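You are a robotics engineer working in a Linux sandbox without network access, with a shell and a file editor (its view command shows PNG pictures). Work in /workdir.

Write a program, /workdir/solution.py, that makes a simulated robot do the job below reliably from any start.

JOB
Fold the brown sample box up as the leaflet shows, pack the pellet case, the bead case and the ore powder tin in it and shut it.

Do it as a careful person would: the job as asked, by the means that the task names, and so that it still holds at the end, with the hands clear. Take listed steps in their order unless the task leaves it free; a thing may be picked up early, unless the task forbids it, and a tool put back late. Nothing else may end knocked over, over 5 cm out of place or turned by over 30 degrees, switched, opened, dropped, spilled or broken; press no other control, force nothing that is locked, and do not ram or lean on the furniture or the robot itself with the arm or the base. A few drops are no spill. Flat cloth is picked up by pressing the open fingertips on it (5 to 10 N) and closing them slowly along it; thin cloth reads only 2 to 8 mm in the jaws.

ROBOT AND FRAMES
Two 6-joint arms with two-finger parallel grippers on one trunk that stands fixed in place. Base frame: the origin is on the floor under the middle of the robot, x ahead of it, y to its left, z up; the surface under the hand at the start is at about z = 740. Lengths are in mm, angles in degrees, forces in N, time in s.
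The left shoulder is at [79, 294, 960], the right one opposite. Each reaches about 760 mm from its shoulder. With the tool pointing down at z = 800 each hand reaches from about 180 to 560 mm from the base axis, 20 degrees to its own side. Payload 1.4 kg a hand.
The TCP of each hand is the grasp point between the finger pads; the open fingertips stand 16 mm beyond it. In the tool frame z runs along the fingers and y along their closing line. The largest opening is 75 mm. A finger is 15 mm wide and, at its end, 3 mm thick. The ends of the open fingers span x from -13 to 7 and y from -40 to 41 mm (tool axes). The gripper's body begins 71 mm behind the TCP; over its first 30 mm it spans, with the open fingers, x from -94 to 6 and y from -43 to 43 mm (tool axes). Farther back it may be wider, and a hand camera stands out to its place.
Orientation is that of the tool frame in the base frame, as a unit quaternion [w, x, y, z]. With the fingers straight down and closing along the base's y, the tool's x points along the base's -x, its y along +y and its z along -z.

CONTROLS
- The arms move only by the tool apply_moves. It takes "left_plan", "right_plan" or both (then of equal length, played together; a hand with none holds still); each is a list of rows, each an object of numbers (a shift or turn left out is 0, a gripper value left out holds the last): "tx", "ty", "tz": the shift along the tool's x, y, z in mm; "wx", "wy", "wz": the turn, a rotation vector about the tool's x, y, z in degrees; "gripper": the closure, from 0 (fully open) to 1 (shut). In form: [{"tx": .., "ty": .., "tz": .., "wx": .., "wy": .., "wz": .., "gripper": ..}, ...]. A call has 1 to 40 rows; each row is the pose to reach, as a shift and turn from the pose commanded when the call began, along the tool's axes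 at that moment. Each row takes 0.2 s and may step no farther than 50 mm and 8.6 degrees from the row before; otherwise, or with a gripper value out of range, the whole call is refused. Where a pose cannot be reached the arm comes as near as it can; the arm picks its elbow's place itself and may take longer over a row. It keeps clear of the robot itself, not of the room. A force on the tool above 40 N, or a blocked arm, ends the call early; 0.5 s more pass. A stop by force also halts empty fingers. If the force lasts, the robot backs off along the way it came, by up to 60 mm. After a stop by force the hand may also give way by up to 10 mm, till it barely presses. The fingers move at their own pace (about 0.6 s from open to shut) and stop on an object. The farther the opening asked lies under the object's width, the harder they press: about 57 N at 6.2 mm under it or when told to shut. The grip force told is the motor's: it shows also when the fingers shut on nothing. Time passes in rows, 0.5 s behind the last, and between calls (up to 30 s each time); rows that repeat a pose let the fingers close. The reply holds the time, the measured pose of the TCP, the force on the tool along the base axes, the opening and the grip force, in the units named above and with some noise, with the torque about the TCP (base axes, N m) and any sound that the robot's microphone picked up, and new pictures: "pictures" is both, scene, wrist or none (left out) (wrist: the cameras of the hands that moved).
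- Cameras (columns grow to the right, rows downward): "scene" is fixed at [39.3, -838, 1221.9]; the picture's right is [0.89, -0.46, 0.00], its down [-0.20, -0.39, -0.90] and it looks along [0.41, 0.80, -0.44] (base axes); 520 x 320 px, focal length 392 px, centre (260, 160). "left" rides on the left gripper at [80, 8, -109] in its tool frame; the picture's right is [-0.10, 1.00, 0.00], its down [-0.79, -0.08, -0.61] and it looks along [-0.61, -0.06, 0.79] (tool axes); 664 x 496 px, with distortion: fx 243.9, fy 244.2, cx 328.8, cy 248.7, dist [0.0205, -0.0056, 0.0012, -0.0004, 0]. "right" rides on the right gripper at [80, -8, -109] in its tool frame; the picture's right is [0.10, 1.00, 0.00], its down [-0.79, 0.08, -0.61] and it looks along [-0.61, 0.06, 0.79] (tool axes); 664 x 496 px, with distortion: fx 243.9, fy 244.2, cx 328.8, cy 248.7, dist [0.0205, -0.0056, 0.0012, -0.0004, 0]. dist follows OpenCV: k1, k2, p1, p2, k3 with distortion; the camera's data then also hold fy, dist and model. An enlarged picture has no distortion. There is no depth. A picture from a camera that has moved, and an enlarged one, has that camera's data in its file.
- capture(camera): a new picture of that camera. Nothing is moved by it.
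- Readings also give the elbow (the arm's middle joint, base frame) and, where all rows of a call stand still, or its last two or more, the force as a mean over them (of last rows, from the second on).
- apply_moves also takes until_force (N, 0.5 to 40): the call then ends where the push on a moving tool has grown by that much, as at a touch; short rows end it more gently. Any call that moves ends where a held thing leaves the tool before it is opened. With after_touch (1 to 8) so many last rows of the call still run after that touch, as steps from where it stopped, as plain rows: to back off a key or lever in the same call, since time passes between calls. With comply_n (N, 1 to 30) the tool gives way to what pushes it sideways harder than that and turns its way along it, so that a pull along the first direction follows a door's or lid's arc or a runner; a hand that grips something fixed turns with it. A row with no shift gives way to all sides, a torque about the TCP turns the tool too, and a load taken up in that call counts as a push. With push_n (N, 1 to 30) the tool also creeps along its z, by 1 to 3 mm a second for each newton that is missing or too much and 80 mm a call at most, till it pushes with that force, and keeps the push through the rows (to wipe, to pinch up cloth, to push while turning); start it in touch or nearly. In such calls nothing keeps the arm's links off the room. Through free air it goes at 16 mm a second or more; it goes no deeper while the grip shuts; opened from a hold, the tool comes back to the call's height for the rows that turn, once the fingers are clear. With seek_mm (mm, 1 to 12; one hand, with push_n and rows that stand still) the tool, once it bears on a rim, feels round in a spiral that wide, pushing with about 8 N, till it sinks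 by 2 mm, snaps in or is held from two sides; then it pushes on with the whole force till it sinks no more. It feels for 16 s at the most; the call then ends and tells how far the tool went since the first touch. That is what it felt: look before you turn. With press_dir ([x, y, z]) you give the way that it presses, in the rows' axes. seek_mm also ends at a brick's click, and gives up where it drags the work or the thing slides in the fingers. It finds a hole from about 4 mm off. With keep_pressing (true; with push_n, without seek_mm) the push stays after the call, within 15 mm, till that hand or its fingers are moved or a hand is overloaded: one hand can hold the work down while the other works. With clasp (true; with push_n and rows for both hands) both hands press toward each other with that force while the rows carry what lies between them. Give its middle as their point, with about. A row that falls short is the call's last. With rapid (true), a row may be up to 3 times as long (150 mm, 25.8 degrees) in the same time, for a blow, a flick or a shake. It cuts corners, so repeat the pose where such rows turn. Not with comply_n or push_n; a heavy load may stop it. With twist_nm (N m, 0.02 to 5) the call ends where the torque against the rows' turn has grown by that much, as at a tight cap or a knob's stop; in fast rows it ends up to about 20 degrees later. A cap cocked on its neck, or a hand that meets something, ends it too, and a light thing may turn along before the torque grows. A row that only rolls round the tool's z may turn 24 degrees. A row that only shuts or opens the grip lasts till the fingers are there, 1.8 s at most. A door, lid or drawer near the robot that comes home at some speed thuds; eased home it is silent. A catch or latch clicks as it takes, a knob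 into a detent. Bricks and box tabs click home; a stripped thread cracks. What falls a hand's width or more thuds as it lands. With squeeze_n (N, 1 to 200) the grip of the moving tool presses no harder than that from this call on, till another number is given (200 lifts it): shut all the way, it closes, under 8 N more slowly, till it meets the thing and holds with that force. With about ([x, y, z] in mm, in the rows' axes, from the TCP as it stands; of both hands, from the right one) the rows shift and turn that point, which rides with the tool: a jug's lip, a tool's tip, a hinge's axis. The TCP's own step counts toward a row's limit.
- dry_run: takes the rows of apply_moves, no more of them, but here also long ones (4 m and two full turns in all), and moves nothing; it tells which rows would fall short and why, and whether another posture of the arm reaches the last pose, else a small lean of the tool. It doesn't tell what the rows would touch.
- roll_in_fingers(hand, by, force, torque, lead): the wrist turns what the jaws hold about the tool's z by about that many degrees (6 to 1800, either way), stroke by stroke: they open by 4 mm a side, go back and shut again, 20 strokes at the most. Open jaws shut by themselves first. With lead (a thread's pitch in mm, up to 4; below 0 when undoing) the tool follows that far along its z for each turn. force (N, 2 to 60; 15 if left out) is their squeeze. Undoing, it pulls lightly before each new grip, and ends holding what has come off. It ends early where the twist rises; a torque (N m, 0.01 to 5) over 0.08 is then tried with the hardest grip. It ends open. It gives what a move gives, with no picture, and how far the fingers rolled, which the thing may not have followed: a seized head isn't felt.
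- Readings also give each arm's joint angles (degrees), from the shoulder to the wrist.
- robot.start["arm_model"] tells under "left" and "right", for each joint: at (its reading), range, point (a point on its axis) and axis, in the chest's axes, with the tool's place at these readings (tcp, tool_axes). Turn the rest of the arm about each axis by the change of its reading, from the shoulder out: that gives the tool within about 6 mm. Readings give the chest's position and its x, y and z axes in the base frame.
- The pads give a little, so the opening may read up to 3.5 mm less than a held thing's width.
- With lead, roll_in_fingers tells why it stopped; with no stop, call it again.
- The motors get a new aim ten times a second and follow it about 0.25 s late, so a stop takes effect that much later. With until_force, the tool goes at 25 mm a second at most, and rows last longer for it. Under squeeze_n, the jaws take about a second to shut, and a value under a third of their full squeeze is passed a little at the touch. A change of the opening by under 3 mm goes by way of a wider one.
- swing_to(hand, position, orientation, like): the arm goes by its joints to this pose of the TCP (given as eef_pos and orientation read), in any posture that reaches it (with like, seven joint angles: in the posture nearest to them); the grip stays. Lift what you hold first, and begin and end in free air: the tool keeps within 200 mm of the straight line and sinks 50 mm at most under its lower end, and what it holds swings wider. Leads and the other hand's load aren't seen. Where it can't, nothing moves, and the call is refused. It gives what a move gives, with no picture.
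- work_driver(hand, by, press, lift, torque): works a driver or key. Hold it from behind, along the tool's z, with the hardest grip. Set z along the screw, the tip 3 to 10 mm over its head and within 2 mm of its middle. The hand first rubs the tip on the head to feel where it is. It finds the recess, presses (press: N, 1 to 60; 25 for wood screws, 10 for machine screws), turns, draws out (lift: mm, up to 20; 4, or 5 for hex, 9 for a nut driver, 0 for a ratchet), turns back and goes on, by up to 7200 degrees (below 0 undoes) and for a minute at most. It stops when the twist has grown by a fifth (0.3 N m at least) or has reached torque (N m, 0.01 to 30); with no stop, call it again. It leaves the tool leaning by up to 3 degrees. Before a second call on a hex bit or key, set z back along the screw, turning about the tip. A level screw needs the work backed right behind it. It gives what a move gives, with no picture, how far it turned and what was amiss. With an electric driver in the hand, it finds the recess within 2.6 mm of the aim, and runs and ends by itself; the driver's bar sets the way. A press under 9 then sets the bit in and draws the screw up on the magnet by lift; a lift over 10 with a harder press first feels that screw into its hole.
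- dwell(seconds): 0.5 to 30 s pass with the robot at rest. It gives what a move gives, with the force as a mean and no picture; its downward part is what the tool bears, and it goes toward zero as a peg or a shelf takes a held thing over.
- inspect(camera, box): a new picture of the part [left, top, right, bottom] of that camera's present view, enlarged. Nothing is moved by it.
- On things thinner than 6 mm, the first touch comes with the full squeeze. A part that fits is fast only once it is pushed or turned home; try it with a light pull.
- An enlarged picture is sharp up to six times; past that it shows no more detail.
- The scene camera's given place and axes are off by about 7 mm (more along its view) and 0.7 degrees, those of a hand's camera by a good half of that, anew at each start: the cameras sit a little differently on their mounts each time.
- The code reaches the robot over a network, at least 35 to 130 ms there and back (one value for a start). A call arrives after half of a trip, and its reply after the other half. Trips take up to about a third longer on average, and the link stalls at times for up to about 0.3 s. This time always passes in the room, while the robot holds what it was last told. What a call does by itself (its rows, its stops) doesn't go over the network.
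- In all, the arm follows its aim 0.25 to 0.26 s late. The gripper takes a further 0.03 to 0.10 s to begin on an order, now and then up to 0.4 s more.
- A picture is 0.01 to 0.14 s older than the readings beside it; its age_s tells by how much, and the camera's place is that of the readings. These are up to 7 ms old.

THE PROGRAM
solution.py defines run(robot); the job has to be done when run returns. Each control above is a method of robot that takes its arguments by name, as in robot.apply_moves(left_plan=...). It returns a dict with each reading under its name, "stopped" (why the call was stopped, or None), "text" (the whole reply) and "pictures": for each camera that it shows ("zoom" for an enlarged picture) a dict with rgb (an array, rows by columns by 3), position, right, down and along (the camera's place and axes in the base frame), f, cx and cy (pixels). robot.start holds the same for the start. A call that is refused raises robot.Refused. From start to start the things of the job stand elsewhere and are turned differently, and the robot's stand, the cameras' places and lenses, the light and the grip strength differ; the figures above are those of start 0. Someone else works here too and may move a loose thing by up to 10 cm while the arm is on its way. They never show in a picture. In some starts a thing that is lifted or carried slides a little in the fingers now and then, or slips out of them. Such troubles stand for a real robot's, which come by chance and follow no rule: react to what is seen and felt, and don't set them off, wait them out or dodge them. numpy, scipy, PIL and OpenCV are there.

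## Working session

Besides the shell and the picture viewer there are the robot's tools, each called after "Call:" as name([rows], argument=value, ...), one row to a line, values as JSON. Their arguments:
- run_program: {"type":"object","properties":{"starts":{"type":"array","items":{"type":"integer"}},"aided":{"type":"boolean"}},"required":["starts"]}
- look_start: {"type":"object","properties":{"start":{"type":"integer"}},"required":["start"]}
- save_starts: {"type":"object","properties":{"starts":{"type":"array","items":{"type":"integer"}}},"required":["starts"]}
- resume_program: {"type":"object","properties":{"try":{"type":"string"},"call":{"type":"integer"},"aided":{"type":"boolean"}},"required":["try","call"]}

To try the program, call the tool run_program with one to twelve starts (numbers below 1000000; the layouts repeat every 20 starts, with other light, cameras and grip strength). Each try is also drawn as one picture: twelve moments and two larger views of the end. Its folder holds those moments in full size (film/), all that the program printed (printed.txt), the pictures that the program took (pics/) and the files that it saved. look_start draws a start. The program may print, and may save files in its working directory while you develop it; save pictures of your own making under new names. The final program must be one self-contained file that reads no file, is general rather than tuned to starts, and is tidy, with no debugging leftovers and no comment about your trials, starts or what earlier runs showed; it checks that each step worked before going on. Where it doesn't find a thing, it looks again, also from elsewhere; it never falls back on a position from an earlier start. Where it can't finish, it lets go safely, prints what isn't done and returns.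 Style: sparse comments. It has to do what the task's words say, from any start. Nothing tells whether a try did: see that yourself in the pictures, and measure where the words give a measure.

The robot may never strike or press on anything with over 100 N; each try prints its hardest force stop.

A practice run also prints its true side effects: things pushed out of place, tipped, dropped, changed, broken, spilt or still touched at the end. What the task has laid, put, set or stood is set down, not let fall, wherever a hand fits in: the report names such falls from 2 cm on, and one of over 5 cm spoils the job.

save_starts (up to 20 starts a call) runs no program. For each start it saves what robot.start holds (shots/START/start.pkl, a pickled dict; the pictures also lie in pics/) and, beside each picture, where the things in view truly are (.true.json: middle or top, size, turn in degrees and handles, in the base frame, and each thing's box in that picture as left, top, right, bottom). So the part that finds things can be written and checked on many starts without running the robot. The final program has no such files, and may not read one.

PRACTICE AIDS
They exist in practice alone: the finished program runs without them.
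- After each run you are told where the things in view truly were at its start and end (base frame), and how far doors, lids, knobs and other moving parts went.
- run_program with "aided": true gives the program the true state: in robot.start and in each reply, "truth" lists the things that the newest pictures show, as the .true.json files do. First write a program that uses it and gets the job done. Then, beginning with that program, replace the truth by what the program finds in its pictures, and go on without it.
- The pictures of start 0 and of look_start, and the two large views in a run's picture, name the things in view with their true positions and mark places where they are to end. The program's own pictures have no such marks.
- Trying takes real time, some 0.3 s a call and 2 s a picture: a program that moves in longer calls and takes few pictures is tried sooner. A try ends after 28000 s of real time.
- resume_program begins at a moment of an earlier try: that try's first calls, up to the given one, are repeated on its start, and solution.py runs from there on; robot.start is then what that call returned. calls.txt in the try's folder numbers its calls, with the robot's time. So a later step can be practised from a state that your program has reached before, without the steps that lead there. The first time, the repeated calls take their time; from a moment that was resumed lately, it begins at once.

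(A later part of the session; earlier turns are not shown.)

Call:
run_program(starts=[23,34,5,19,26,10,8,16], aided=true)

```text
start 23: the program ran to its end; ended at 661 s after 333 calls; force stops 0; side effects: sample box right side is still touched; sample box right front ear is still touched; picture: runs/064_start23/film.png
truly, at the start (base frame, mm): brown sample box middle [512.0, -112.0, 741.0], turned 178.0 degrees; pellet case middle [517.0, 240.0, 749.0], turned 109.0 degrees; brown sample box inside top [512.0, -113.0, 743.0], turned 178.0 degrees; bead case middle [412.0, 196.0, 749.0], turned 153.0 degrees; ore powder tin middle [668.0, 239.0, 749.0], turned 126.0 degrees; brown sample box right side middle [402.0, -108.0, 741.0], turned to -0.0 degrees (shut 90.0, open 0.0); brown sample box right front ear middle [405.0, 7.0, 741.0], turned to -0.0 degrees (shut 90.0, open 0.0); brown sample box right back ear middle [398.0, -223.0, 741.0], turned to 0.0 degrees (shut 90.0, open 0.0); brown sample box inner wall middle [518.0, 63.0, 741.0], turned to -0.0 degrees (shut 90.0, open 0.0); brown sample box wall top middle [517.0, 34.0, 741.0], turned to -0.0 degrees (shut 90.0, open 0.0); brown sample box front wall middle [516.0, 4.0, 741.0], turned to -0.0 degrees (shut 90.0, open 0.0); brown sample box back wall middle [508.0, -227.0, 741.0], turned to -0.0 degrees (shut 90.0, open 0.0); brown sample box right lid wing middle [405.0, -338.0, 741.0], turned to 0.0 degrees (shut 90.0, open 0.0); brown sample box lid middle [505.0, -338.0, 741.0], turned to 0.0 degrees (shut 90.0, open 0.0)
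truly, at the end (base frame, mm): brown sample box middle [384.0, -126.0, 759.0], turned -179.0 degrees; pellet case middle [517.0, 240.0, 749.0], turned 109.0 degrees; brown sample box inside top [384.0, -128.0, 760.0], turned -179.0 degrees; bead case middle [387.0, 66.0, 749.0], turned 138.0 degrees; ore powder tin middle [668.0, 239.0, 749.0], turned 126.0 degrees; brown sample box right front ear middle [295.0, -13.0, 770.0], turned to -4.9 degrees (shut 90.0, open 0.0); brown sample box right side middle [300.0, -127.0, 767.0], turned to 97.0 degrees (shut 90.0, open 0.0); brown sample box front wall middle [382.0, -10.0, 763.0], turned to 1.1 degrees (shut 90.0, open 0.0); brown sample box wall top middle [382.0, 20.0, 764.0], turned to -0.1 degrees (shut 90.0, open 0.0); brown sample box inner wall middle [381.0, 49.0, 765.0], turned to -0.3 degrees (shut 90.0, open 0.0); brown sample box left front ear middle [469.0, -11.0, 807.0], turned to -0.6 degrees (shut 90.0, open 0.0); brown sample box right back ear middle [296.0, -242.0, 763.0], turned to -11.1 degrees (shut 90.0, open 0.0); brown sample box left side middle [470.0, -126.0, 803.0], turned to 68.6 degrees (shut 90.0, open 0.0); brown sample box back wall middle [385.0, -242.0, 758.0], turned to 5.1 degrees (shut 90.0, open 0.0); brown sample box left lid wing middle [483.0, -355.0, 785.0], turned to 0.8 degrees (shut 90.0, open 0.0); brown sample box left back ear middle [472.0, -241.0, 800.0], turned to 0.0 degrees (shut 90.0, open 0.0)
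truly, parts that move: brown sample box right side turns from 90 (shut) to 0 (open) degrees: -0 at the start, -0 to 150.2 on the way, 97 at the end; brown sample box right front ear turns from 90 (shut) to 0 (open) degrees: -0 at the start, -38.5 to 0.1 on the way, -4.9 at the end; brown sample box right back ear turns from 90 (shut) to 0 (open) degrees: 0 at the start, -41.7 to 5 on the way, -11.1 at the end; brown sample box inner wall turns from 90 (shut) to 0 (open) degrees: -0 at the start, -1.6 to 1.8 on the way, -0.3 at the end; brown sample box wall top turns from 90 (shut) to 0 (open) degrees: -0 at the start, -1.5 to 2.5 on the way, -0.1 at the end; brown sample box front wall turns from 90 (shut) to 0 (open) degrees: -0 at the start, -0.8 to 1.9 on the way, 1.1 at the end; brown sample box back wall turns from 90 (shut) to 0 (open) degrees: -0 at the start, -1.2 to 16.7 on the way, 5.1 at the end; brown sample box right lid wing turns from 90 (shut) to 0 (open) degrees: 0 at the start, 0 to 1.2 on the way, 1.1 at the end
While folding the ears in: the box does not look as it should.
While folding the ears in: the box does not look as it should.
While folding the ears in: the box does not look as it should.
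While folding the ears in: the box does not look as it should.
While folding the ears in: the box does not look as it should.

start 34: the program ran to its end; ended at 1067 s after 516 calls; force stops 1, the hardest at 40 N; side effects: sample box inner is still touched; sample box lid is still touched; picture: runs/064_start34/film.png
truly, at the start (base frame, mm): brown sample box middle [463.0, -212.0, 741.0], turned -175.0 degrees; pellet case middle [642.0, 76.0, 749.0], turned 87.0 degrees; brown sample box inside top [464.0, -214.0, 743.0], turned -175.0 degrees; bead case middle [344.0, 21.0, 749.0], turned 95.0 degrees; ore powder tin middle [525.0, 55.0, 749.0], turned 178.0 degrees; clean marker middle [323.0, 450.0, 749.0], turned -90.0 degrees; brown sample box right side middle [353.0, -221.0, 741.0], turned to -0.0 degrees (shut 90.0, open 0.0); brown sample box right front ear middle [344.0, -107.0, 741.0], turned to -0.0 degrees (shut 90.0, open 0.0); brown sample box right back ear middle [363.0, -336.0, 741.0], turned to 0.0 degrees (shut 90.0, open 0.0); brown sample box front wall middle [454.0, -97.0, 741.0], turned to -0.0 degrees (shut 90.0, open 0.0); brown sample box back wall middle [473.0, -328.0, 741.0], turned to -0.0 degrees (shut 90.0, open 0.0); brown sample box wall top middle [452.0, -67.0, 741.0], turned to -0.0 degrees (shut 90.0, open 0.0); brown sample box inner wall middle [449.0, -38.0, 741.0], turned to -0.0 degrees (shut 90.0, open 0.0); cloth tray middle [506.0, 429.0, 755.0], turned -90.0 degrees; brown sample box right lid wing middle [382.0, -449.0, 741.0], turned to 0.0 degrees (shut 90.0, open 0.0); brown sample box left side middle [574.0, -203.0, 741.0], turned to -0.0 degrees (shut 90.0, open 0.0)
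truly, at the end (base frame, mm): brown sample box middle [302.0, -137.0, 741.0], turned 131.0 degrees; pellet case middle [249.0, -106.0, 752.0], turned -62.0 degrees; brown sample box inside top [301.0, -138.0, 743.0], turned 131.0 degrees; bead case middle [246.0, -156.0, 752.0], turned 91.0 degrees; ore powder tin middle [295.0, -154.0, 752.0], turned 118.0 degrees; brown sample box inner wall middle [385.0, -66.0, 796.0], turned to 56.2 degrees (shut 90.0, open 0.0); brown sample box wall top middle [401.0, -51.0, 778.0], turned to 51.7 degrees (shut 90.0, open 0.0); brown sample box front wall middle [386.0, -65.0, 758.0], turned to 38.1 degrees (shut 90.0, open 0.0); brown sample box left front ear middle [416.0, -122.0, 774.0], turned to 70.5 degrees (shut 90.0, open 0.0); brown sample box right front ear middle [333.0, -27.0, 774.0], turned to 70.9 degrees (shut 90.0, open 0.0); brown sample box left side middle [361.0, -205.0, 767.0], turned to 76.6 degrees (shut 90.0, open 0.0); brown sample box right side middle [243.0, -69.0, 767.0], turned to 76.3 degrees (shut 90.0, open 0.0); brown sample box left back ear middle [277.0, -241.0, 774.0], turned to 87.8 degrees (shut 90.0, open 0.0); brown sample box left lid wing middle [294.0, -249.0, 864.0], turned to 91.7 degrees (shut 90.0, open 0.0); brown sample box lid flap middle [258.0, -176.0, 940.0], turned to 94.2 degrees (shut 90.0, open 0.0); brown sample box right back ear middle [196.0, -147.0, 774.0], turned to 87.7 degrees (shut 90.0, open 0.0)
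truly, parts that move: brown sample box right side turns from 90 (shut) to 0 (open) degrees: -0 at the start, -0 to 134.3 on the way, 76.3 at the end; brown sample box right front ear turns from 90 (shut) to 0 (open) degrees: -0 at the start, -0.1 to 149.9 on the way, 70.9 at the end; brown sample box right back ear turns from 90 (shut) to 0 (open) degrees: 0 at the start, -1 to 170 on the way, 87.7 at the end; brown sample box front wall turns from 90 (shut) to 0 (open) degrees: -0 at the start, -0 to 90.5 on the way, 38.1 at the end; brown sample box back wall turns from 90 (shut) to 0 (open) degrees: -0 at the start, -1.1 to 90.5 on the way, 45.3 at the end; brown sample box wall top turns from 90 (shut) to 0 (open) degrees: -0 at the start, -0.2 to 95.1 on the way, 51.7 at the end; brown sample box inner wall turns from 90 (shut) to 0 (open) degrees: -0 at the start, -0 to 111.1 on the way, 56.2 at the end; brown sample box right lid wing turns from 90 (shut) to 0 (open) degrees: 0 at the start, 0 to 172 on the way, 92.5 at the end
While shutting the lid: the lid is not shut.
While shutting the lid: an arm was held up.
While shutting the lid: an arm was held up.
While shutting the lid: the box does not look as it should.
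While shutting the lid: the box does not look as it should.

start 5: the program ran to its end; ended at 620 s after 326 calls; force stops 0; side effects: none; picture: runs/064_start5/film.png
truly, at the start (base frame, mm): brown sample box middle [477.0, -184.0, 741.0], turned 172.0 degrees; pellet case middle [463.0, 121.0, 749.0], turned -35.0 degrees; brown sample box inside top [477.0, -185.0, 743.0], turned 172.0 degrees; bead case middle [695.0, 146.0, 749.0], turned -158.0 degrees; ore powder tin middle [605.0, 78.0, 749.0], turned -90.0 degrees; brown sample box right side middle [368.0, -169.0, 741.0], turned to -0.0 degrees (shut 90.0, open 0.0); brown sample box right front ear middle [384.0, -55.0, 741.0], turned to -0.0 degrees (shut 90.0, open 0.0); brown sample box right back ear middle [352.0, -283.0, 741.0], turned to 0.0 degrees (shut 90.0, open 0.0); brown sample box front wall middle [493.0, -69.0, 741.0], turned to -0.0 degrees (shut 90.0, open 0.0); brown sample box wall top middle [497.0, -39.0, 741.0], turned to -0.0 degrees (shut 90.0, open 0.0); brown sample box inner wall middle [501.0, -10.0, 741.0], turned to -0.0 degrees (shut 90.0, open 0.0); brown sample box back wall middle [461.0, -298.0, 741.0], turned to -0.0 degrees (shut 90.0, open 0.0); brown sample box right lid wing middle [347.0, -398.0, 741.0], turned to 0.0 degrees (shut 90.0, open 0.0); brown sample box left side middle [587.0, -199.0, 741.0], turned to -0.0 degrees (shut 90.0, open 0.0); brown sample box left front ear middle [603.0, -85.0, 741.0], turned to -0.0 degrees (shut 90.0, open 0.0); clean marker middle [373.0, 500.0, 749.0], turned -90.0 degrees
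truly, at the end (base frame, mm): brown sample box middle [421.0, -122.0, 742.0], turned -179.0 degrees; pellet case middle [458.0, 164.0, 749.0], turned -29.0 degrees; brown sample box inside top [421.0, -124.0, 743.0], turned -179.0 degrees; bead case middle [695.0, 146.0, 749.0], turned -158.0 degrees; ore powder tin middle [605.0, 78.0, 749.0], turned -90.0 degrees; brown sample box left side middle [512.0, -121.0, 767.0], turned to 74.2 degrees (shut 90.0, open 0.0); brown sample box left back ear middle [485.0, -208.0, 775.0], turned to 88.5 degrees (shut 90.0, open 0.0); brown sample box inner wall middle [420.0, -19.0, 806.0], turned to 45.0 degrees (shut 90.0, open 0.0); brown sample box wall top middle [420.0, 1.0, 786.0], turned to 44.7 degrees (shut 90.0, open 0.0); brown sample box right front ear middle [343.0, -33.0, 780.0], turned to 82.1 degrees (shut 90.0, open 0.0); brown sample box left front ear middle [484.0, -29.0, 775.0], turned to 77.5 degrees (shut 90.0, open 0.0); brown sample box front wall middle [420.0, -16.0, 762.0], turned to 49.9 degrees (shut 90.0, open 0.0); brown sample box back wall middle [422.0, -238.0, 742.0], turned to -0.0 degrees (shut 90.0, open 0.0); brown sample box right side middle [321.0, -123.0, 763.0], turned to 52.4 degrees (shut 90.0, open 0.0); brown sample box right back ear middle [345.0, -210.0, 780.0], turned to 87.3 degrees (shut 90.0, open 0.0); sample box leaflet middle [726.0, -180.0, 885.0], turned -90.0 degrees
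truly, parts that move: brown sample box right side turns from 90 (shut) to 0 (open) degrees: -0 at the start, -0 to 124.3 on the way, 52.4 at the end; brown sample box right front ear turns from 90 (shut) to 0 (open) degrees: -0 at the start, -0 to 153.1 on the way, 82.1 at the end; brown sample box right back ear turns from 90 (shut) to 0 (open) degrees: 0 at the start, 0 to 169.7 on the way, 87.3 at the end; brown sample box front wall turns from 90 (shut) to 0 (open) degrees: -0 at the start, -0.1 to 90.6 on the way, 49.9 at the end; brown sample box wall top turns from 90 (shut) to 0 (open) degrees: -0 at the start, -0.2 to 97.8 on the way, 44.7 at the end; brown sample box inner wall turns from 90 (shut) to 0 (open) degrees: -0 at the start, -0 to 102.9 on the way, 45 at the end; brown sample box back wall turns from 90 (shut) to 0 (open) degrees: -0 at the start, -0.8 to 0.8 on the way, -0 at the end; brown sample box right lid wing turns from 90 (shut) to 0 (open) degrees: 0 at the start, 0 to 0.6 on the way, 0.5 at the end
While locking the front wall: the box does not look as it should.
While locking the front wall: the right hand does not hold the far side.
While locking the front wall: the right hand does not hold the far side.
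While locking the front wall: the right hand does not hold the far side.
While locking the front wall: the right hand does not hold the far side.

start 19: the program ran to its end; ended at 1033 s after 495 calls; force stops 0; side effects: sample box lid is still touched; picture: runs/064_start19/film.png
truly, at the start (base frame, mm): brown sample box middle [435.0, -233.0, 741.0], turned -171.0 degrees; pellet case middle [390.0, 97.0, 749.0], turned -116.0 degrees; brown sample box inside top [436.0, -234.0, 743.0], turned -171.0 degrees; bead case middle [388.0, 12.0, 749.0], turned -63.0 degrees; ore powder tin middle [627.0, -16.0, 749.0], turned -22.0 degrees; clean marker middle [323.0, 400.0, 749.0], turned -90.0 degrees; brown sample box right front ear middle [308.0, -137.0, 741.0], turned to -0.0 degrees (shut 90.0, open 0.0); brown sample box right side middle [326.0, -250.0, 741.0], turned to -0.0 degrees (shut 90.0, open 0.0); brown sample box front wall middle [417.0, -118.0, 741.0], turned to -0.0 degrees (shut 90.0, open 0.0); brown sample box wall top middle [412.0, -89.0, 741.0], turned to -0.0 degrees (shut 90.0, open 0.0); brown sample box inner wall middle [408.0, -60.0, 741.0], turned to -0.0 degrees (shut 90.0, open 0.0); cloth tray middle [506.0, 379.0, 755.0], turned -90.0 degrees; brown sample box right back ear middle [344.0, -364.0, 741.0], turned to 0.0 degrees (shut 90.0, open 0.0); brown sample box left front ear middle [526.0, -102.0, 741.0], turned to -0.0 degrees (shut 90.0, open 0.0); brown sample box back wall middle [453.0, -347.0, 741.0], turned to -0.0 degrees (shut 90.0, open 0.0); brown sample box left side middle [545.0, -215.0, 741.0], turned to -0.0 degrees (shut 90.0, open 0.0)
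truly, at the end (base frame, mm): brown sample box middle [282.0, 15.0, 741.0], turned 90.0 degrees; pellet case middle [292.0, 73.0, 752.0], turned 88.0 degrees; brown sample box inside top [280.0, 15.0, 743.0], turned 90.0 degrees; bead case middle [228.0, 67.0, 752.0], turned -104.0 degrees; ore powder tin middle [269.0, 26.0, 752.0], turned -161.0 degrees; brown sample box inner wall middle [381.0, 15.0, 799.0], turned to 60.3 degrees (shut 90.0, open 0.0); brown sample box wall top middle [405.0, 15.0, 785.0], turned to 46.7 degrees (shut 90.0, open 0.0); brown sample box right front ear middle [371.0, 77.0, 774.0], turned to 83.4 degrees (shut 90.0, open 0.0); brown sample box front wall middle [388.0, 15.0, 762.0], turned to 49.4 degrees (shut 90.0, open 0.0); brown sample box left front ear middle [372.0, -46.0, 774.0], turned to 81.3 degrees (shut 90.0, open 0.0); brown sample box right side middle [281.0, 105.0, 767.0], turned to 76.2 degrees (shut 90.0, open 0.0); brown sample box left side middle [282.0, -75.0, 768.0], turned to 77.4 degrees (shut 90.0, open 0.0); brown sample box right lid wing middle [176.0, 93.0, 882.0], turned to 92.3 degrees (shut 90.0, open 0.0); brown sample box left lid wing middle [177.0, -62.0, 882.0], turned to 98.5 degrees (shut 90.0, open 0.0); brown sample box lid middle [157.0, 14.0, 874.0], turned to 3.5 degrees (shut 90.0, open 0.0); brown sample box right back ear middle [195.0, 76.0, 774.0], turned to 87.9 degrees (shut 90.0, open 0.0)
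truly, parts that move: brown sample box right front ear turns from 90 (shut) to 0 (open) degrees: -0 at the start, -0 to 150.5 on the way, 83.4 at the end; brown sample box right side turns from 90 (shut) to 0 (open) degrees: -0 at the start, -0 to 127.2 on the way, 76.2 at the end; brown sample box front wall turns from 90 (shut) to 0 (open) degrees: -0 at the start, -0 to 90.6 on the way, 49.4 at the end; brown sample box wall top turns from 90 (shut) to 0 (open) degrees: -0 at the start, -0.2 to 97.7 on the way, 46.7 at the end; brown sample box inner wall turns from 90 (shut) to 0 (open) degrees: -0 at the start, -0 to 122.7 on the way, 60.3 at the end; brown sample box right back ear turns from 90 (shut) to 0 (open) degrees: 0 at the start, 0 to 168.8 on the way, 87.9 at the end; brown sample box left front ear turns from 90 (shut) to 0 (open) degrees: -0 at the start, -2 to 153.1 on the way, 81.3 at the end; brown sample box back wall turns from 90 (shut) to 0 (open) degrees: -0 at the start, -1 to 73.6 on the way, 73.5 at the end
While shutting the lid: the left hand cannot reach [444. -22. 793.].
While shutting the lid: the box does not look as it should.
While shutting the lid: the box does not look as it should.
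While shutting the lid: the left hand cannot reach [398.  35. 908.].
While shutting the lid: the left hand cannot reach [398.  42. 914.].

start 26: the program ran to its end; ended at 1205 s after 578 calls; force stops 0; side effects: none; picture: runs/064_start26/film.png
truly, at the start (base frame, mm): brown sample box middle [279.0, -68.0, 741.0], turned -175.0 degrees; pellet case middle [395.0, 170.0, 749.0], turned -29.0 degrees; brown sample box inside top [279.0, -69.0, 743.0], turned -175.0 degrees; bead case middle [547.0, 154.0, 749.0], turned -131.0 degrees; ore powder tin middle [256.0, 234.0, 749.0], turned -133.0 degrees; brown sample box front wall middle [268.0, 48.0, 741.0], turned to -0.0 degrees (shut 90.0, open 0.0); brown sample box right side middle [168.0, -78.0, 741.0], turned to -0.0 degrees (shut 90.0, open 0.0); brown sample box left side middle [389.0, -58.0, 741.0], turned to -0.0 degrees (shut 90.0, open 0.0); brown sample box back wall middle [289.0, -183.0, 741.0], turned to -0.0 degrees (shut 90.0, open 0.0); brown sample box wall top middle [265.0, 77.0, 741.0], turned to -0.0 degrees (shut 90.0, open 0.0); brown sample box right front ear middle [158.0, 37.0, 741.0], turned to -0.0 degrees (shut 90.0, open 0.0); brown sample box left front ear middle [378.0, 57.0, 741.0], turned to -0.0 degrees (shut 90.0, open 0.0); brown sample box inner wall middle [263.0, 107.0, 741.0], turned to -0.0 degrees (shut 90.0, open 0.0); brown sample box right back ear middle [179.0, -192.0, 741.0], turned to 0.0 degrees (shut 90.0, open 0.0); brown sample box left back ear middle [399.0, -172.0, 741.0], turned to 0.0 degrees (shut 90.0, open 0.0); sample box leaflet middle [577.0, -130.0, 885.0], turned -90.0 degrees
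truly, at the end (base frame, mm): brown sample box middle [394.0, -102.0, 741.0], turned -180.0 degrees; pellet case middle [358.0, -69.0, 752.0], turned 19.0 degrees; brown sample box inside top [394.0, -103.0, 743.0], turned -180.0 degrees; bead case middle [396.0, -141.0, 752.0], turned 125.0 degrees; ore powder tin middle [426.0, -70.0, 752.0], turned -107.0 degrees; brown sample box wall top middle [394.0, -16.0, 795.0], turned to 81.0 degrees (shut 90.0, open 0.0); brown sample box lid flap middle [397.0, -387.0, 848.0], turned to 86.1 degrees (shut 90.0, open 0.0); brown sample box inner wall middle [394.0, -19.0, 769.0], turned to 98.1 degrees (shut 90.0, open 0.0); brown sample box front wall middle [394.0, -12.0, 768.0], turned to 89.5 degrees (shut 90.0, open 0.0); brown sample box right side middle [311.0, -102.0, 768.0], turned to 91.1 degrees (shut 90.0, open 0.0); brown sample box right lid wing middle [318.0, -313.0, 816.0], turned to 94.0 degrees (shut 90.0, open 0.0); brown sample box left side middle [478.0, -101.0, 768.0], turned to 90.6 degrees (shut 90.0, open 0.0); brown sample box lid middle [396.0, -317.0, 795.0], turned to -1.6 degrees (shut 90.0, open 0.0); brown sample box left lid wing middle [472.0, -312.0, 815.0], turned to 101.3 degrees (shut 90.0, open 0.0); brown sample box right back ear middle [341.0, -189.0, 767.0], turned to 88.2 degrees (shut 90.0, open 0.0); sample box leaflet middle [580.0, -130.0, 885.0], turned -89.0 degrees
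truly, parts that move: brown sample box front wall turns from 90 (shut) to 0 (open) degrees: -0 at the start, -0 to 90.5 on the way, 89.5 at the end; brown sample box right side turns from 90 (shut) to 0 (open) degrees: -0 at the start, -0 to 136.6 on the way, 91.1 at the end; brown sample box left side turns from 90 (shut) to 0 (open) degrees: -0 at the start, -0 to 137.3 on the way, 90.6 at the end; brown sample box back wall turns from 90 (shut) to 0 (open) degrees: -0 at the start, -0.6 to 24.1 on the way, 24.1 at the end; brown sample box wall top turns from 90 (shut) to 0 (open) degrees: -0 at the start, -0.3 to 96.9 on the way, 81 at the end; brown sample box right front ear turns from 90 (shut) to 0 (open) degrees: -0 at the start, -1.6 to 149.4 on the way, 89.6 at the end; brown sample box left front ear turns from 90 (shut) to 0 (open) degrees: -0 at the start, -2 to 154.3 on the way, 89.6 at the end; brown sample box inner wall turns from 90 (shut) to 0 (open) degrees: -0 at the start, -0 to 111.1 on the way, 98.1 at the end
While raising the wings and flap: an arm was held up.
While shutting the lid: the lid is not shut.
While shutting the lid: the lid is not shut.
While shutting the lid: the lid is not shut.
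While shutting the lid: the lid is not shut.
The box is folded, packed and shut.

start 10: the program ran to its end; ended at 936 s after 468 calls; force stops 0; side effects: none; picture: runs/064_start10/film.png
truly, at the start (base frame, mm): brown sample box middle [349.0, -96.0, 741.0], turned -167.0 degrees; pellet case middle [454.0, 159.0, 749.0], turned -8.0 degrees; brown sample box inside top [349.0, -98.0, 743.0], turned -167.0 degrees; bead case middle [411.0, 248.0, 749.0], turned 130.0 degrees; ore powder tin middle [585.0, 148.0, 749.0], turned -171.0 degrees; brown sample box right side middle [241.0, -121.0, 741.0], turned to 0.0 degrees (shut 90.0, open 0.0); brown sample box right front ear middle [215.0, -9.0, 741.0], turned to -0.0 degrees (shut 90.0, open 0.0); brown sample box front wall middle [322.0, 17.0, 741.0], turned to -0.0 degrees (shut 90.0, open 0.0); brown sample box right back ear middle [268.0, -233.0, 741.0], turned to 0.0 degrees (shut 90.0, open 0.0); brown sample box wall top middle [315.0, 46.0, 741.0], turned to -0.0 degrees (shut 90.0, open 0.0); brown sample box inner wall middle [308.0, 74.0, 741.0], turned to -0.0 degrees (shut 90.0, open 0.0); brown sample box back wall middle [375.0, -209.0, 741.0], turned to -0.0 degrees (shut 90.0, open 0.0); brown sample box left side middle [456.0, -70.0, 741.0], turned to -0.0 degrees (shut 90.0, open 0.0); brown sample box left front ear middle [430.0, 41.0, 741.0], turned to -0.0 degrees (shut 90.0, open 0.0); brown sample box left back ear middle [483.0, -182.0, 741.0], turned to 0.0 degrees (shut 90.0, open 0.0); brown sample box right lid wing middle [304.0, -343.0, 741.0], turned to 0.0 degrees (shut 90.0, open 0.0)
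truly, at the end (base frame, mm): brown sample box middle [371.0, -80.0, 741.0], turned 148.0 degrees; pellet case middle [319.0, -60.0, 752.0], turned -18.0 degrees; brown sample box inside top [370.0, -81.0, 743.0], turned 148.0 degrees; bead case middle [302.0, -109.0, 752.0], turned 56.0 degrees; ore powder tin middle [363.0, -97.0, 752.0], turned 99.0 degrees; brown sample box wall top middle [416.0, -7.0, 794.0], turned to 95.0 degrees (shut 90.0, open 0.0); brown sample box inner wall middle [414.0, -9.0, 768.0], turned to 85.5 degrees (shut 90.0, open 0.0); brown sample box front wall middle [418.0, -4.0, 768.0], turned to 89.5 degrees (shut 90.0, open 0.0); brown sample box right side middle [300.0, -36.0, 768.0], turned to 91.4 degrees (shut 90.0, open 0.0); brown sample box left side middle [442.0, -123.0, 768.0], turned to 91.4 degrees (shut 90.0, open 0.0); brown sample box lid flap middle [302.0, -193.0, 943.0], turned to 94.8 degrees (shut 90.0, open 0.0); brown sample box right lid wing middle [240.0, -142.0, 866.0], turned to 89.8 degrees (shut 90.0, open 0.0); brown sample box right back ear middle [280.0, -125.0, 767.0], turned to 88.0 degrees (shut 90.0, open 0.0); brown sample box left lid wing middle [372.0, -224.0, 866.0], turned to 100.5 degrees (shut 90.0, open 0.0); brown sample box lid middle [297.0, -201.0, 859.0], turned to 40.9 degrees (shut 90.0, open 0.0); brown sample box left back ear middle [372.0, -182.0, 767.0], turned to 88.1 degrees (shut 90.0, open 0.0)
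truly, parts that move: brown sample box right side turns from 90 (shut) to 0 (open) degrees: 0 at the start, 0 to 134.8 on the way, 91.4 at the end; brown sample box right front ear turns from 90 (shut) to 0 (open) degrees: -0 at the start, -0.5 to 150.8 on the way, 89.6 at the end; brown sample box front wall turns from 90 (shut) to 0 (open) degrees: -0 at the start, -0 to 90.5 on the way, 89.5 at the end; brown sample box right back ear turns from 90 (shut) to 0 (open) degrees: 0 at the start, -1.3 to 169.4 on the way, 88 at the end; brown sample box wall top turns from 90 (shut) to 0 (open) degrees: -0 at the start, -0.3 to 96.9 on the way, 95 at the end; brown sample box inner wall turns from 90 (shut) to 0 (open) degrees: -0 at the start, -0 to 109 on the way, 85.5 at the end; brown sample box back wall turns from 90 (shut) to 0 (open) degrees: -0 at the start, -1.2 to 90.5 on the way, 43.6 at the end; brown sample box left side turns from 90 (shut) to 0 (open) degrees: -0 at the start, -0 to 137 on the way, 91.4 at the end
While shutting the lid: the lid is not shut.
While shutting the lid: the lid is not shut.
While shutting the lid: the left hand cannot reach [434. -25. 830.].
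While shutting the lid: the left hand cannot reach [434. -24. 830.].
While shutting the lid: the left hand cannot reach [434. -24. 830.].

start 8: the program ran to its end; ended at 1229 s after 661 calls; force stops 0; side effects: none; picture: runs/064_start8/film.png
truly, at the start (base frame, mm): brown sample box middle [440.0, -103.0, 741.0], turned 166.0 degrees; pellet case middle [480.0, 141.0, 749.0], turned -20.0 degrees; brown sample box inside top [439.0, -105.0, 743.0], turned 166.0 degrees; bead case middle [583.0, 228.0, 749.0], turned -129.0 degrees; ore powder tin middle [619.0, 123.0, 749.0], turned 105.0 degrees; brown sample box right side middle [332.0, -76.0, 741.0], turned to -0.0 degrees (shut 90.0, open 0.0); clean marker middle [373.0, 500.0, 749.0], turned -90.0 degrees; brown sample box right back ear middle [304.0, -187.0, 741.0], turned to 0.0 degrees (shut 90.0, open 0.0); brown sample box right front ear middle [361.0, 36.0, 741.0], turned to -0.0 degrees (shut 90.0, open 0.0); brown sample box back wall middle [411.0, -215.0, 741.0], turned to -0.0 degrees (shut 90.0, open 0.0); brown sample box right lid wing middle [285.0, -301.0, 741.0], turned to 0.0 degrees (shut 90.0, open 0.0); brown sample box front wall middle [468.0, 9.0, 741.0], turned to -0.0 degrees (shut 90.0, open 0.0); brown sample box wall top middle [476.0, 38.0, 741.0], turned to -0.0 degrees (shut 90.0, open 0.0); brown sample box lid middle [383.0, -322.0, 741.0], turned to -0.0 degrees (shut 90.0, open 0.0); brown sample box inner wall middle [483.0, 66.0, 741.0], turned to -0.0 degrees (shut 90.0, open 0.0); brown sample box left side middle [547.0, -131.0, 741.0], turned to -0.0 degrees (shut 90.0, open 0.0)
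truly, at the end (base frame, mm): brown sample box middle [396.0, -101.0, 741.0], turned -176.0 degrees; pellet case middle [472.0, 167.0, 749.0], turned -17.0 degrees; brown sample box inside top [396.0, -103.0, 743.0], turned -176.0 degrees; bead case middle [583.0, 228.0, 749.0], turned -129.0 degrees; ore powder tin middle [619.0, 123.0, 749.0], turned 105.0 degrees; brown sample box lid flap middle [414.0, -385.0, 851.0], turned to 85.7 degrees (shut 90.0, open 0.0); brown sample box wall top middle [391.0, -16.0, 795.0], turned to 79.6 degrees (shut 90.0, open 0.0); brown sample box right lid wing middle [331.0, -316.0, 817.0], turned to 93.5 degrees (shut 90.0, open 0.0); brown sample box front wall middle [391.0, -12.0, 768.0], turned to 89.6 degrees (shut 90.0, open 0.0); brown sample box inner wall middle [391.0, -19.0, 770.0], turned to 99.5 degrees (shut 90.0, open 0.0); brown sample box lid middle [409.0, -316.0, 797.0], turned to -1.2 degrees (shut 90.0, open 0.0); brown sample box left lid wing middle [486.0, -306.0, 817.0], turned to 97.0 degrees (shut 90.0, open 0.0); brown sample box left side middle [480.0, -96.0, 768.0], turned to 90.7 degrees (shut 90.0, open 0.0); brown sample box right side middle [313.0, -107.0, 768.0], turned to 90.9 degrees (shut 90.0, open 0.0); brown sample box back wall middle [403.0, -215.0, 753.0], turned to 24.5 degrees (shut 90.0, open 0.0); brown sample box right back ear middle [347.0, -187.0, 768.0], turned to 95.6 degrees (shut 90.0, open 0.0)
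truly, parts that move: brown sample box right side turns from 90 (shut) to 0 (open) degrees: -0 at the start, -0 to 133.5 on the way, 90.9 at the end; brown sample box right back ear turns from 90 (shut) to 0 (open) degrees: 0 at the start, -0.7 to 171.9 on the way, 95.6 at the end; brown sample box right front ear turns from 90 (shut) to 0 (open) degrees: -0 at the start, -0 to 150.3 on the way, 89.6 at the end; brown sample box back wall turns from 90 (shut) to 0 (open) degrees: -0 at the start, -1.3 to 24.5 on the way, 24.5 at the end; brown sample box right lid wing turns from 90 (shut) to 0 (open) degrees: 0 at the start, 0 to 172 on the way, 93.5 at the end; brown sample box front wall turns from 90 (shut) to 0 (open) degrees: -0 at the start, -0 to 90.5 on the way, 89.6 at the end; brown sample box wall top turns from 90 (shut) to 0 (open) degrees: -0 at the start, -0.2 to 96.7 on the way, 79.6 at the end; brown sample box lid turns from 90 (shut) to 0 (open) degrees: -0 at the start, -1.2 to 10.4 on the way, -1.2 at the end
While folding the ears in: the near back ear does not stay in.
While packing the cases: the hand does not get at the bead case.
While packing the cases: the hand does not get at the bead case.
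While packing the cases: the hand does not get at the bead case.
While packing the cases: the hand does not get at the bead case.

start 16: the program ran to its end; ended at 737 s after 386 calls; force stops 1, the hardest at 42 N; side effects: sample box left side is still touched; picture: runs/064_start16/film.png
truly, at the start (base frame, mm): brown sample box middle [345.0, -245.0, 741.0], turned 163.0 degrees; pellet case middle [291.0, 183.0, 749.0], turned -133.0 degrees; brown sample box inside top [344.0, -246.0, 743.0], turned 163.0 degrees; bead case middle [463.0, 26.0, 749.0], turned 105.0 degrees; ore powder tin middle [279.0, 1.0, 749.0], turned 12.0 degrees; brown sample box inner wall middle [396.0, -77.0, 741.0], turned to -0.0 degrees (shut 90.0, open 0.0); brown sample box right side middle [239.0, -212.0, 741.0], turned to -0.0 degrees (shut 90.0, open 0.0); brown sample box front wall middle [379.0, -134.0, 741.0], turned to -0.0 degrees (shut 90.0, open 0.0); brown sample box right front ear middle [273.0, -102.0, 741.0], turned to -0.0 degrees (shut 90.0, open 0.0); brown sample box wall top middle [388.0, -106.0, 741.0], turned to -0.0 degrees (shut 90.0, open 0.0); sample box leaflet middle [576.0, -230.0, 885.0], turned -90.0 degrees; brown sample box left side middle [451.0, -277.0, 741.0], turned to -0.0 degrees (shut 90.0, open 0.0); brown sample box back wall middle [311.0, -355.0, 741.0], turned to -0.0 degrees (shut 90.0, open 0.0); brown sample box left front ear middle [484.0, -167.0, 741.0], turned to -0.0 degrees (shut 90.0, open 0.0); brown sample box right back ear middle [205.0, -322.0, 741.0], turned to 0.0 degrees (shut 90.0, open 0.0); brown sample box left back ear middle [417.0, -387.0, 741.0], turned to 0.0 degrees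 (shut 90.0, open 0.0)
truly, at the end (base frame, mm): brown sample box middle [364.0, -140.0, 741.0], turned -179.0 degrees; pellet case middle [291.0, 183.0, 749.0], turned -133.0 degrees; brown sample box inside top [364.0, -142.0, 743.0], turned -179.0 degrees; bead case middle [507.0, 64.0, 749.0], turned 168.0 degrees; ore powder tin middle [463.0, 138.0, 749.0], turned 56.0 degrees; brown sample box inner wall middle [361.0, -9.0, 810.0], turned to 30.7 degrees (shut 90.0, open 0.0); brown sample box left side middle [447.0, -139.0, 768.0], turned to 91.9 degrees (shut 90.0, open 0.0); brown sample box wall top middle [361.0, -11.0, 781.0], turned to 15.8 degrees (shut 90.0, open 0.0); brown sample box left back ear middle [420.0, -226.0, 767.0], turned to 87.9 degrees (shut 90.0, open 0.0); brown sample box front wall middle [362.0, -32.0, 760.0], turned to 43.2 degrees (shut 90.0, open 0.0); brown sample box left front ear middle [416.0, -53.0, 767.0], turned to 88.4 degrees (shut 90.0, open 0.0); brown sample box right front ear middle [289.0, -50.0, 779.0], turned to 78.3 degrees (shut 90.0, open 0.0); brown sample box back wall middle [367.0, -256.0, 742.0], turned to 0.1 degrees (shut 90.0, open 0.0); sample box leaflet middle [582.0, -230.0, 885.0], turned -90.0 degrees; brown sample box right back ear middle [293.0, -229.0, 779.0], turned to 87.1 degrees (shut 90.0, open 0.0); brown sample box right side middle [266.0, -143.0, 764.0], turned to 58.8 degrees (shut 90.0, open 0.0)
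truly, parts that move: brown sample box inner wall turns from 90 (shut) to 0 (open) degrees: -0 at the start, -0 to 93.1 on the way, 30.7 at the end; brown sample box right side turns from 90 (shut) to 0 (open) degrees: -0 at the start, -0 to 134.1 on the way, 58.8 at the end; brown sample box front wall turns from 90 (shut) to 0 (open) degrees: -0 at the start, -0 to 90.5 on the way, 43.2 at the end; brown sample box right front ear turns from 90 (shut) to 0 (open) degrees: -0 at the start, -0 to 151.1 on the way, 78.3 at the end; brown sample box wall top turns from 90 (shut) to 0 (open) degrees: -0 at the start, -4.1 to 96.5 on the way, 15.8 at the end; brown sample box left side turns from 90 (shut) to 0 (open) degrees: -0 at the start, -0 to 137.2 on the way, 91.9 at the end; brown sample box back wall turns from 90 (shut) to 0 (open) degrees: -0 at the start, -0.8 to 0.8 on the way, 0.1 at the end; brown sample box left front ear turns from 90 (shut) to 0 (open) degrees: -0 at the start, -2 to 153.5 on the way, 88.4 at the end
While locking the front wall: the inner wall has not locked over the ears.
While locking the front wall: an arm was held up.
While locking the front wall: the inner wall has not locked over the ears.
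While locking the front wall: an arm was held up.
While locking the front wall: the right hand does not hold the far side.
```

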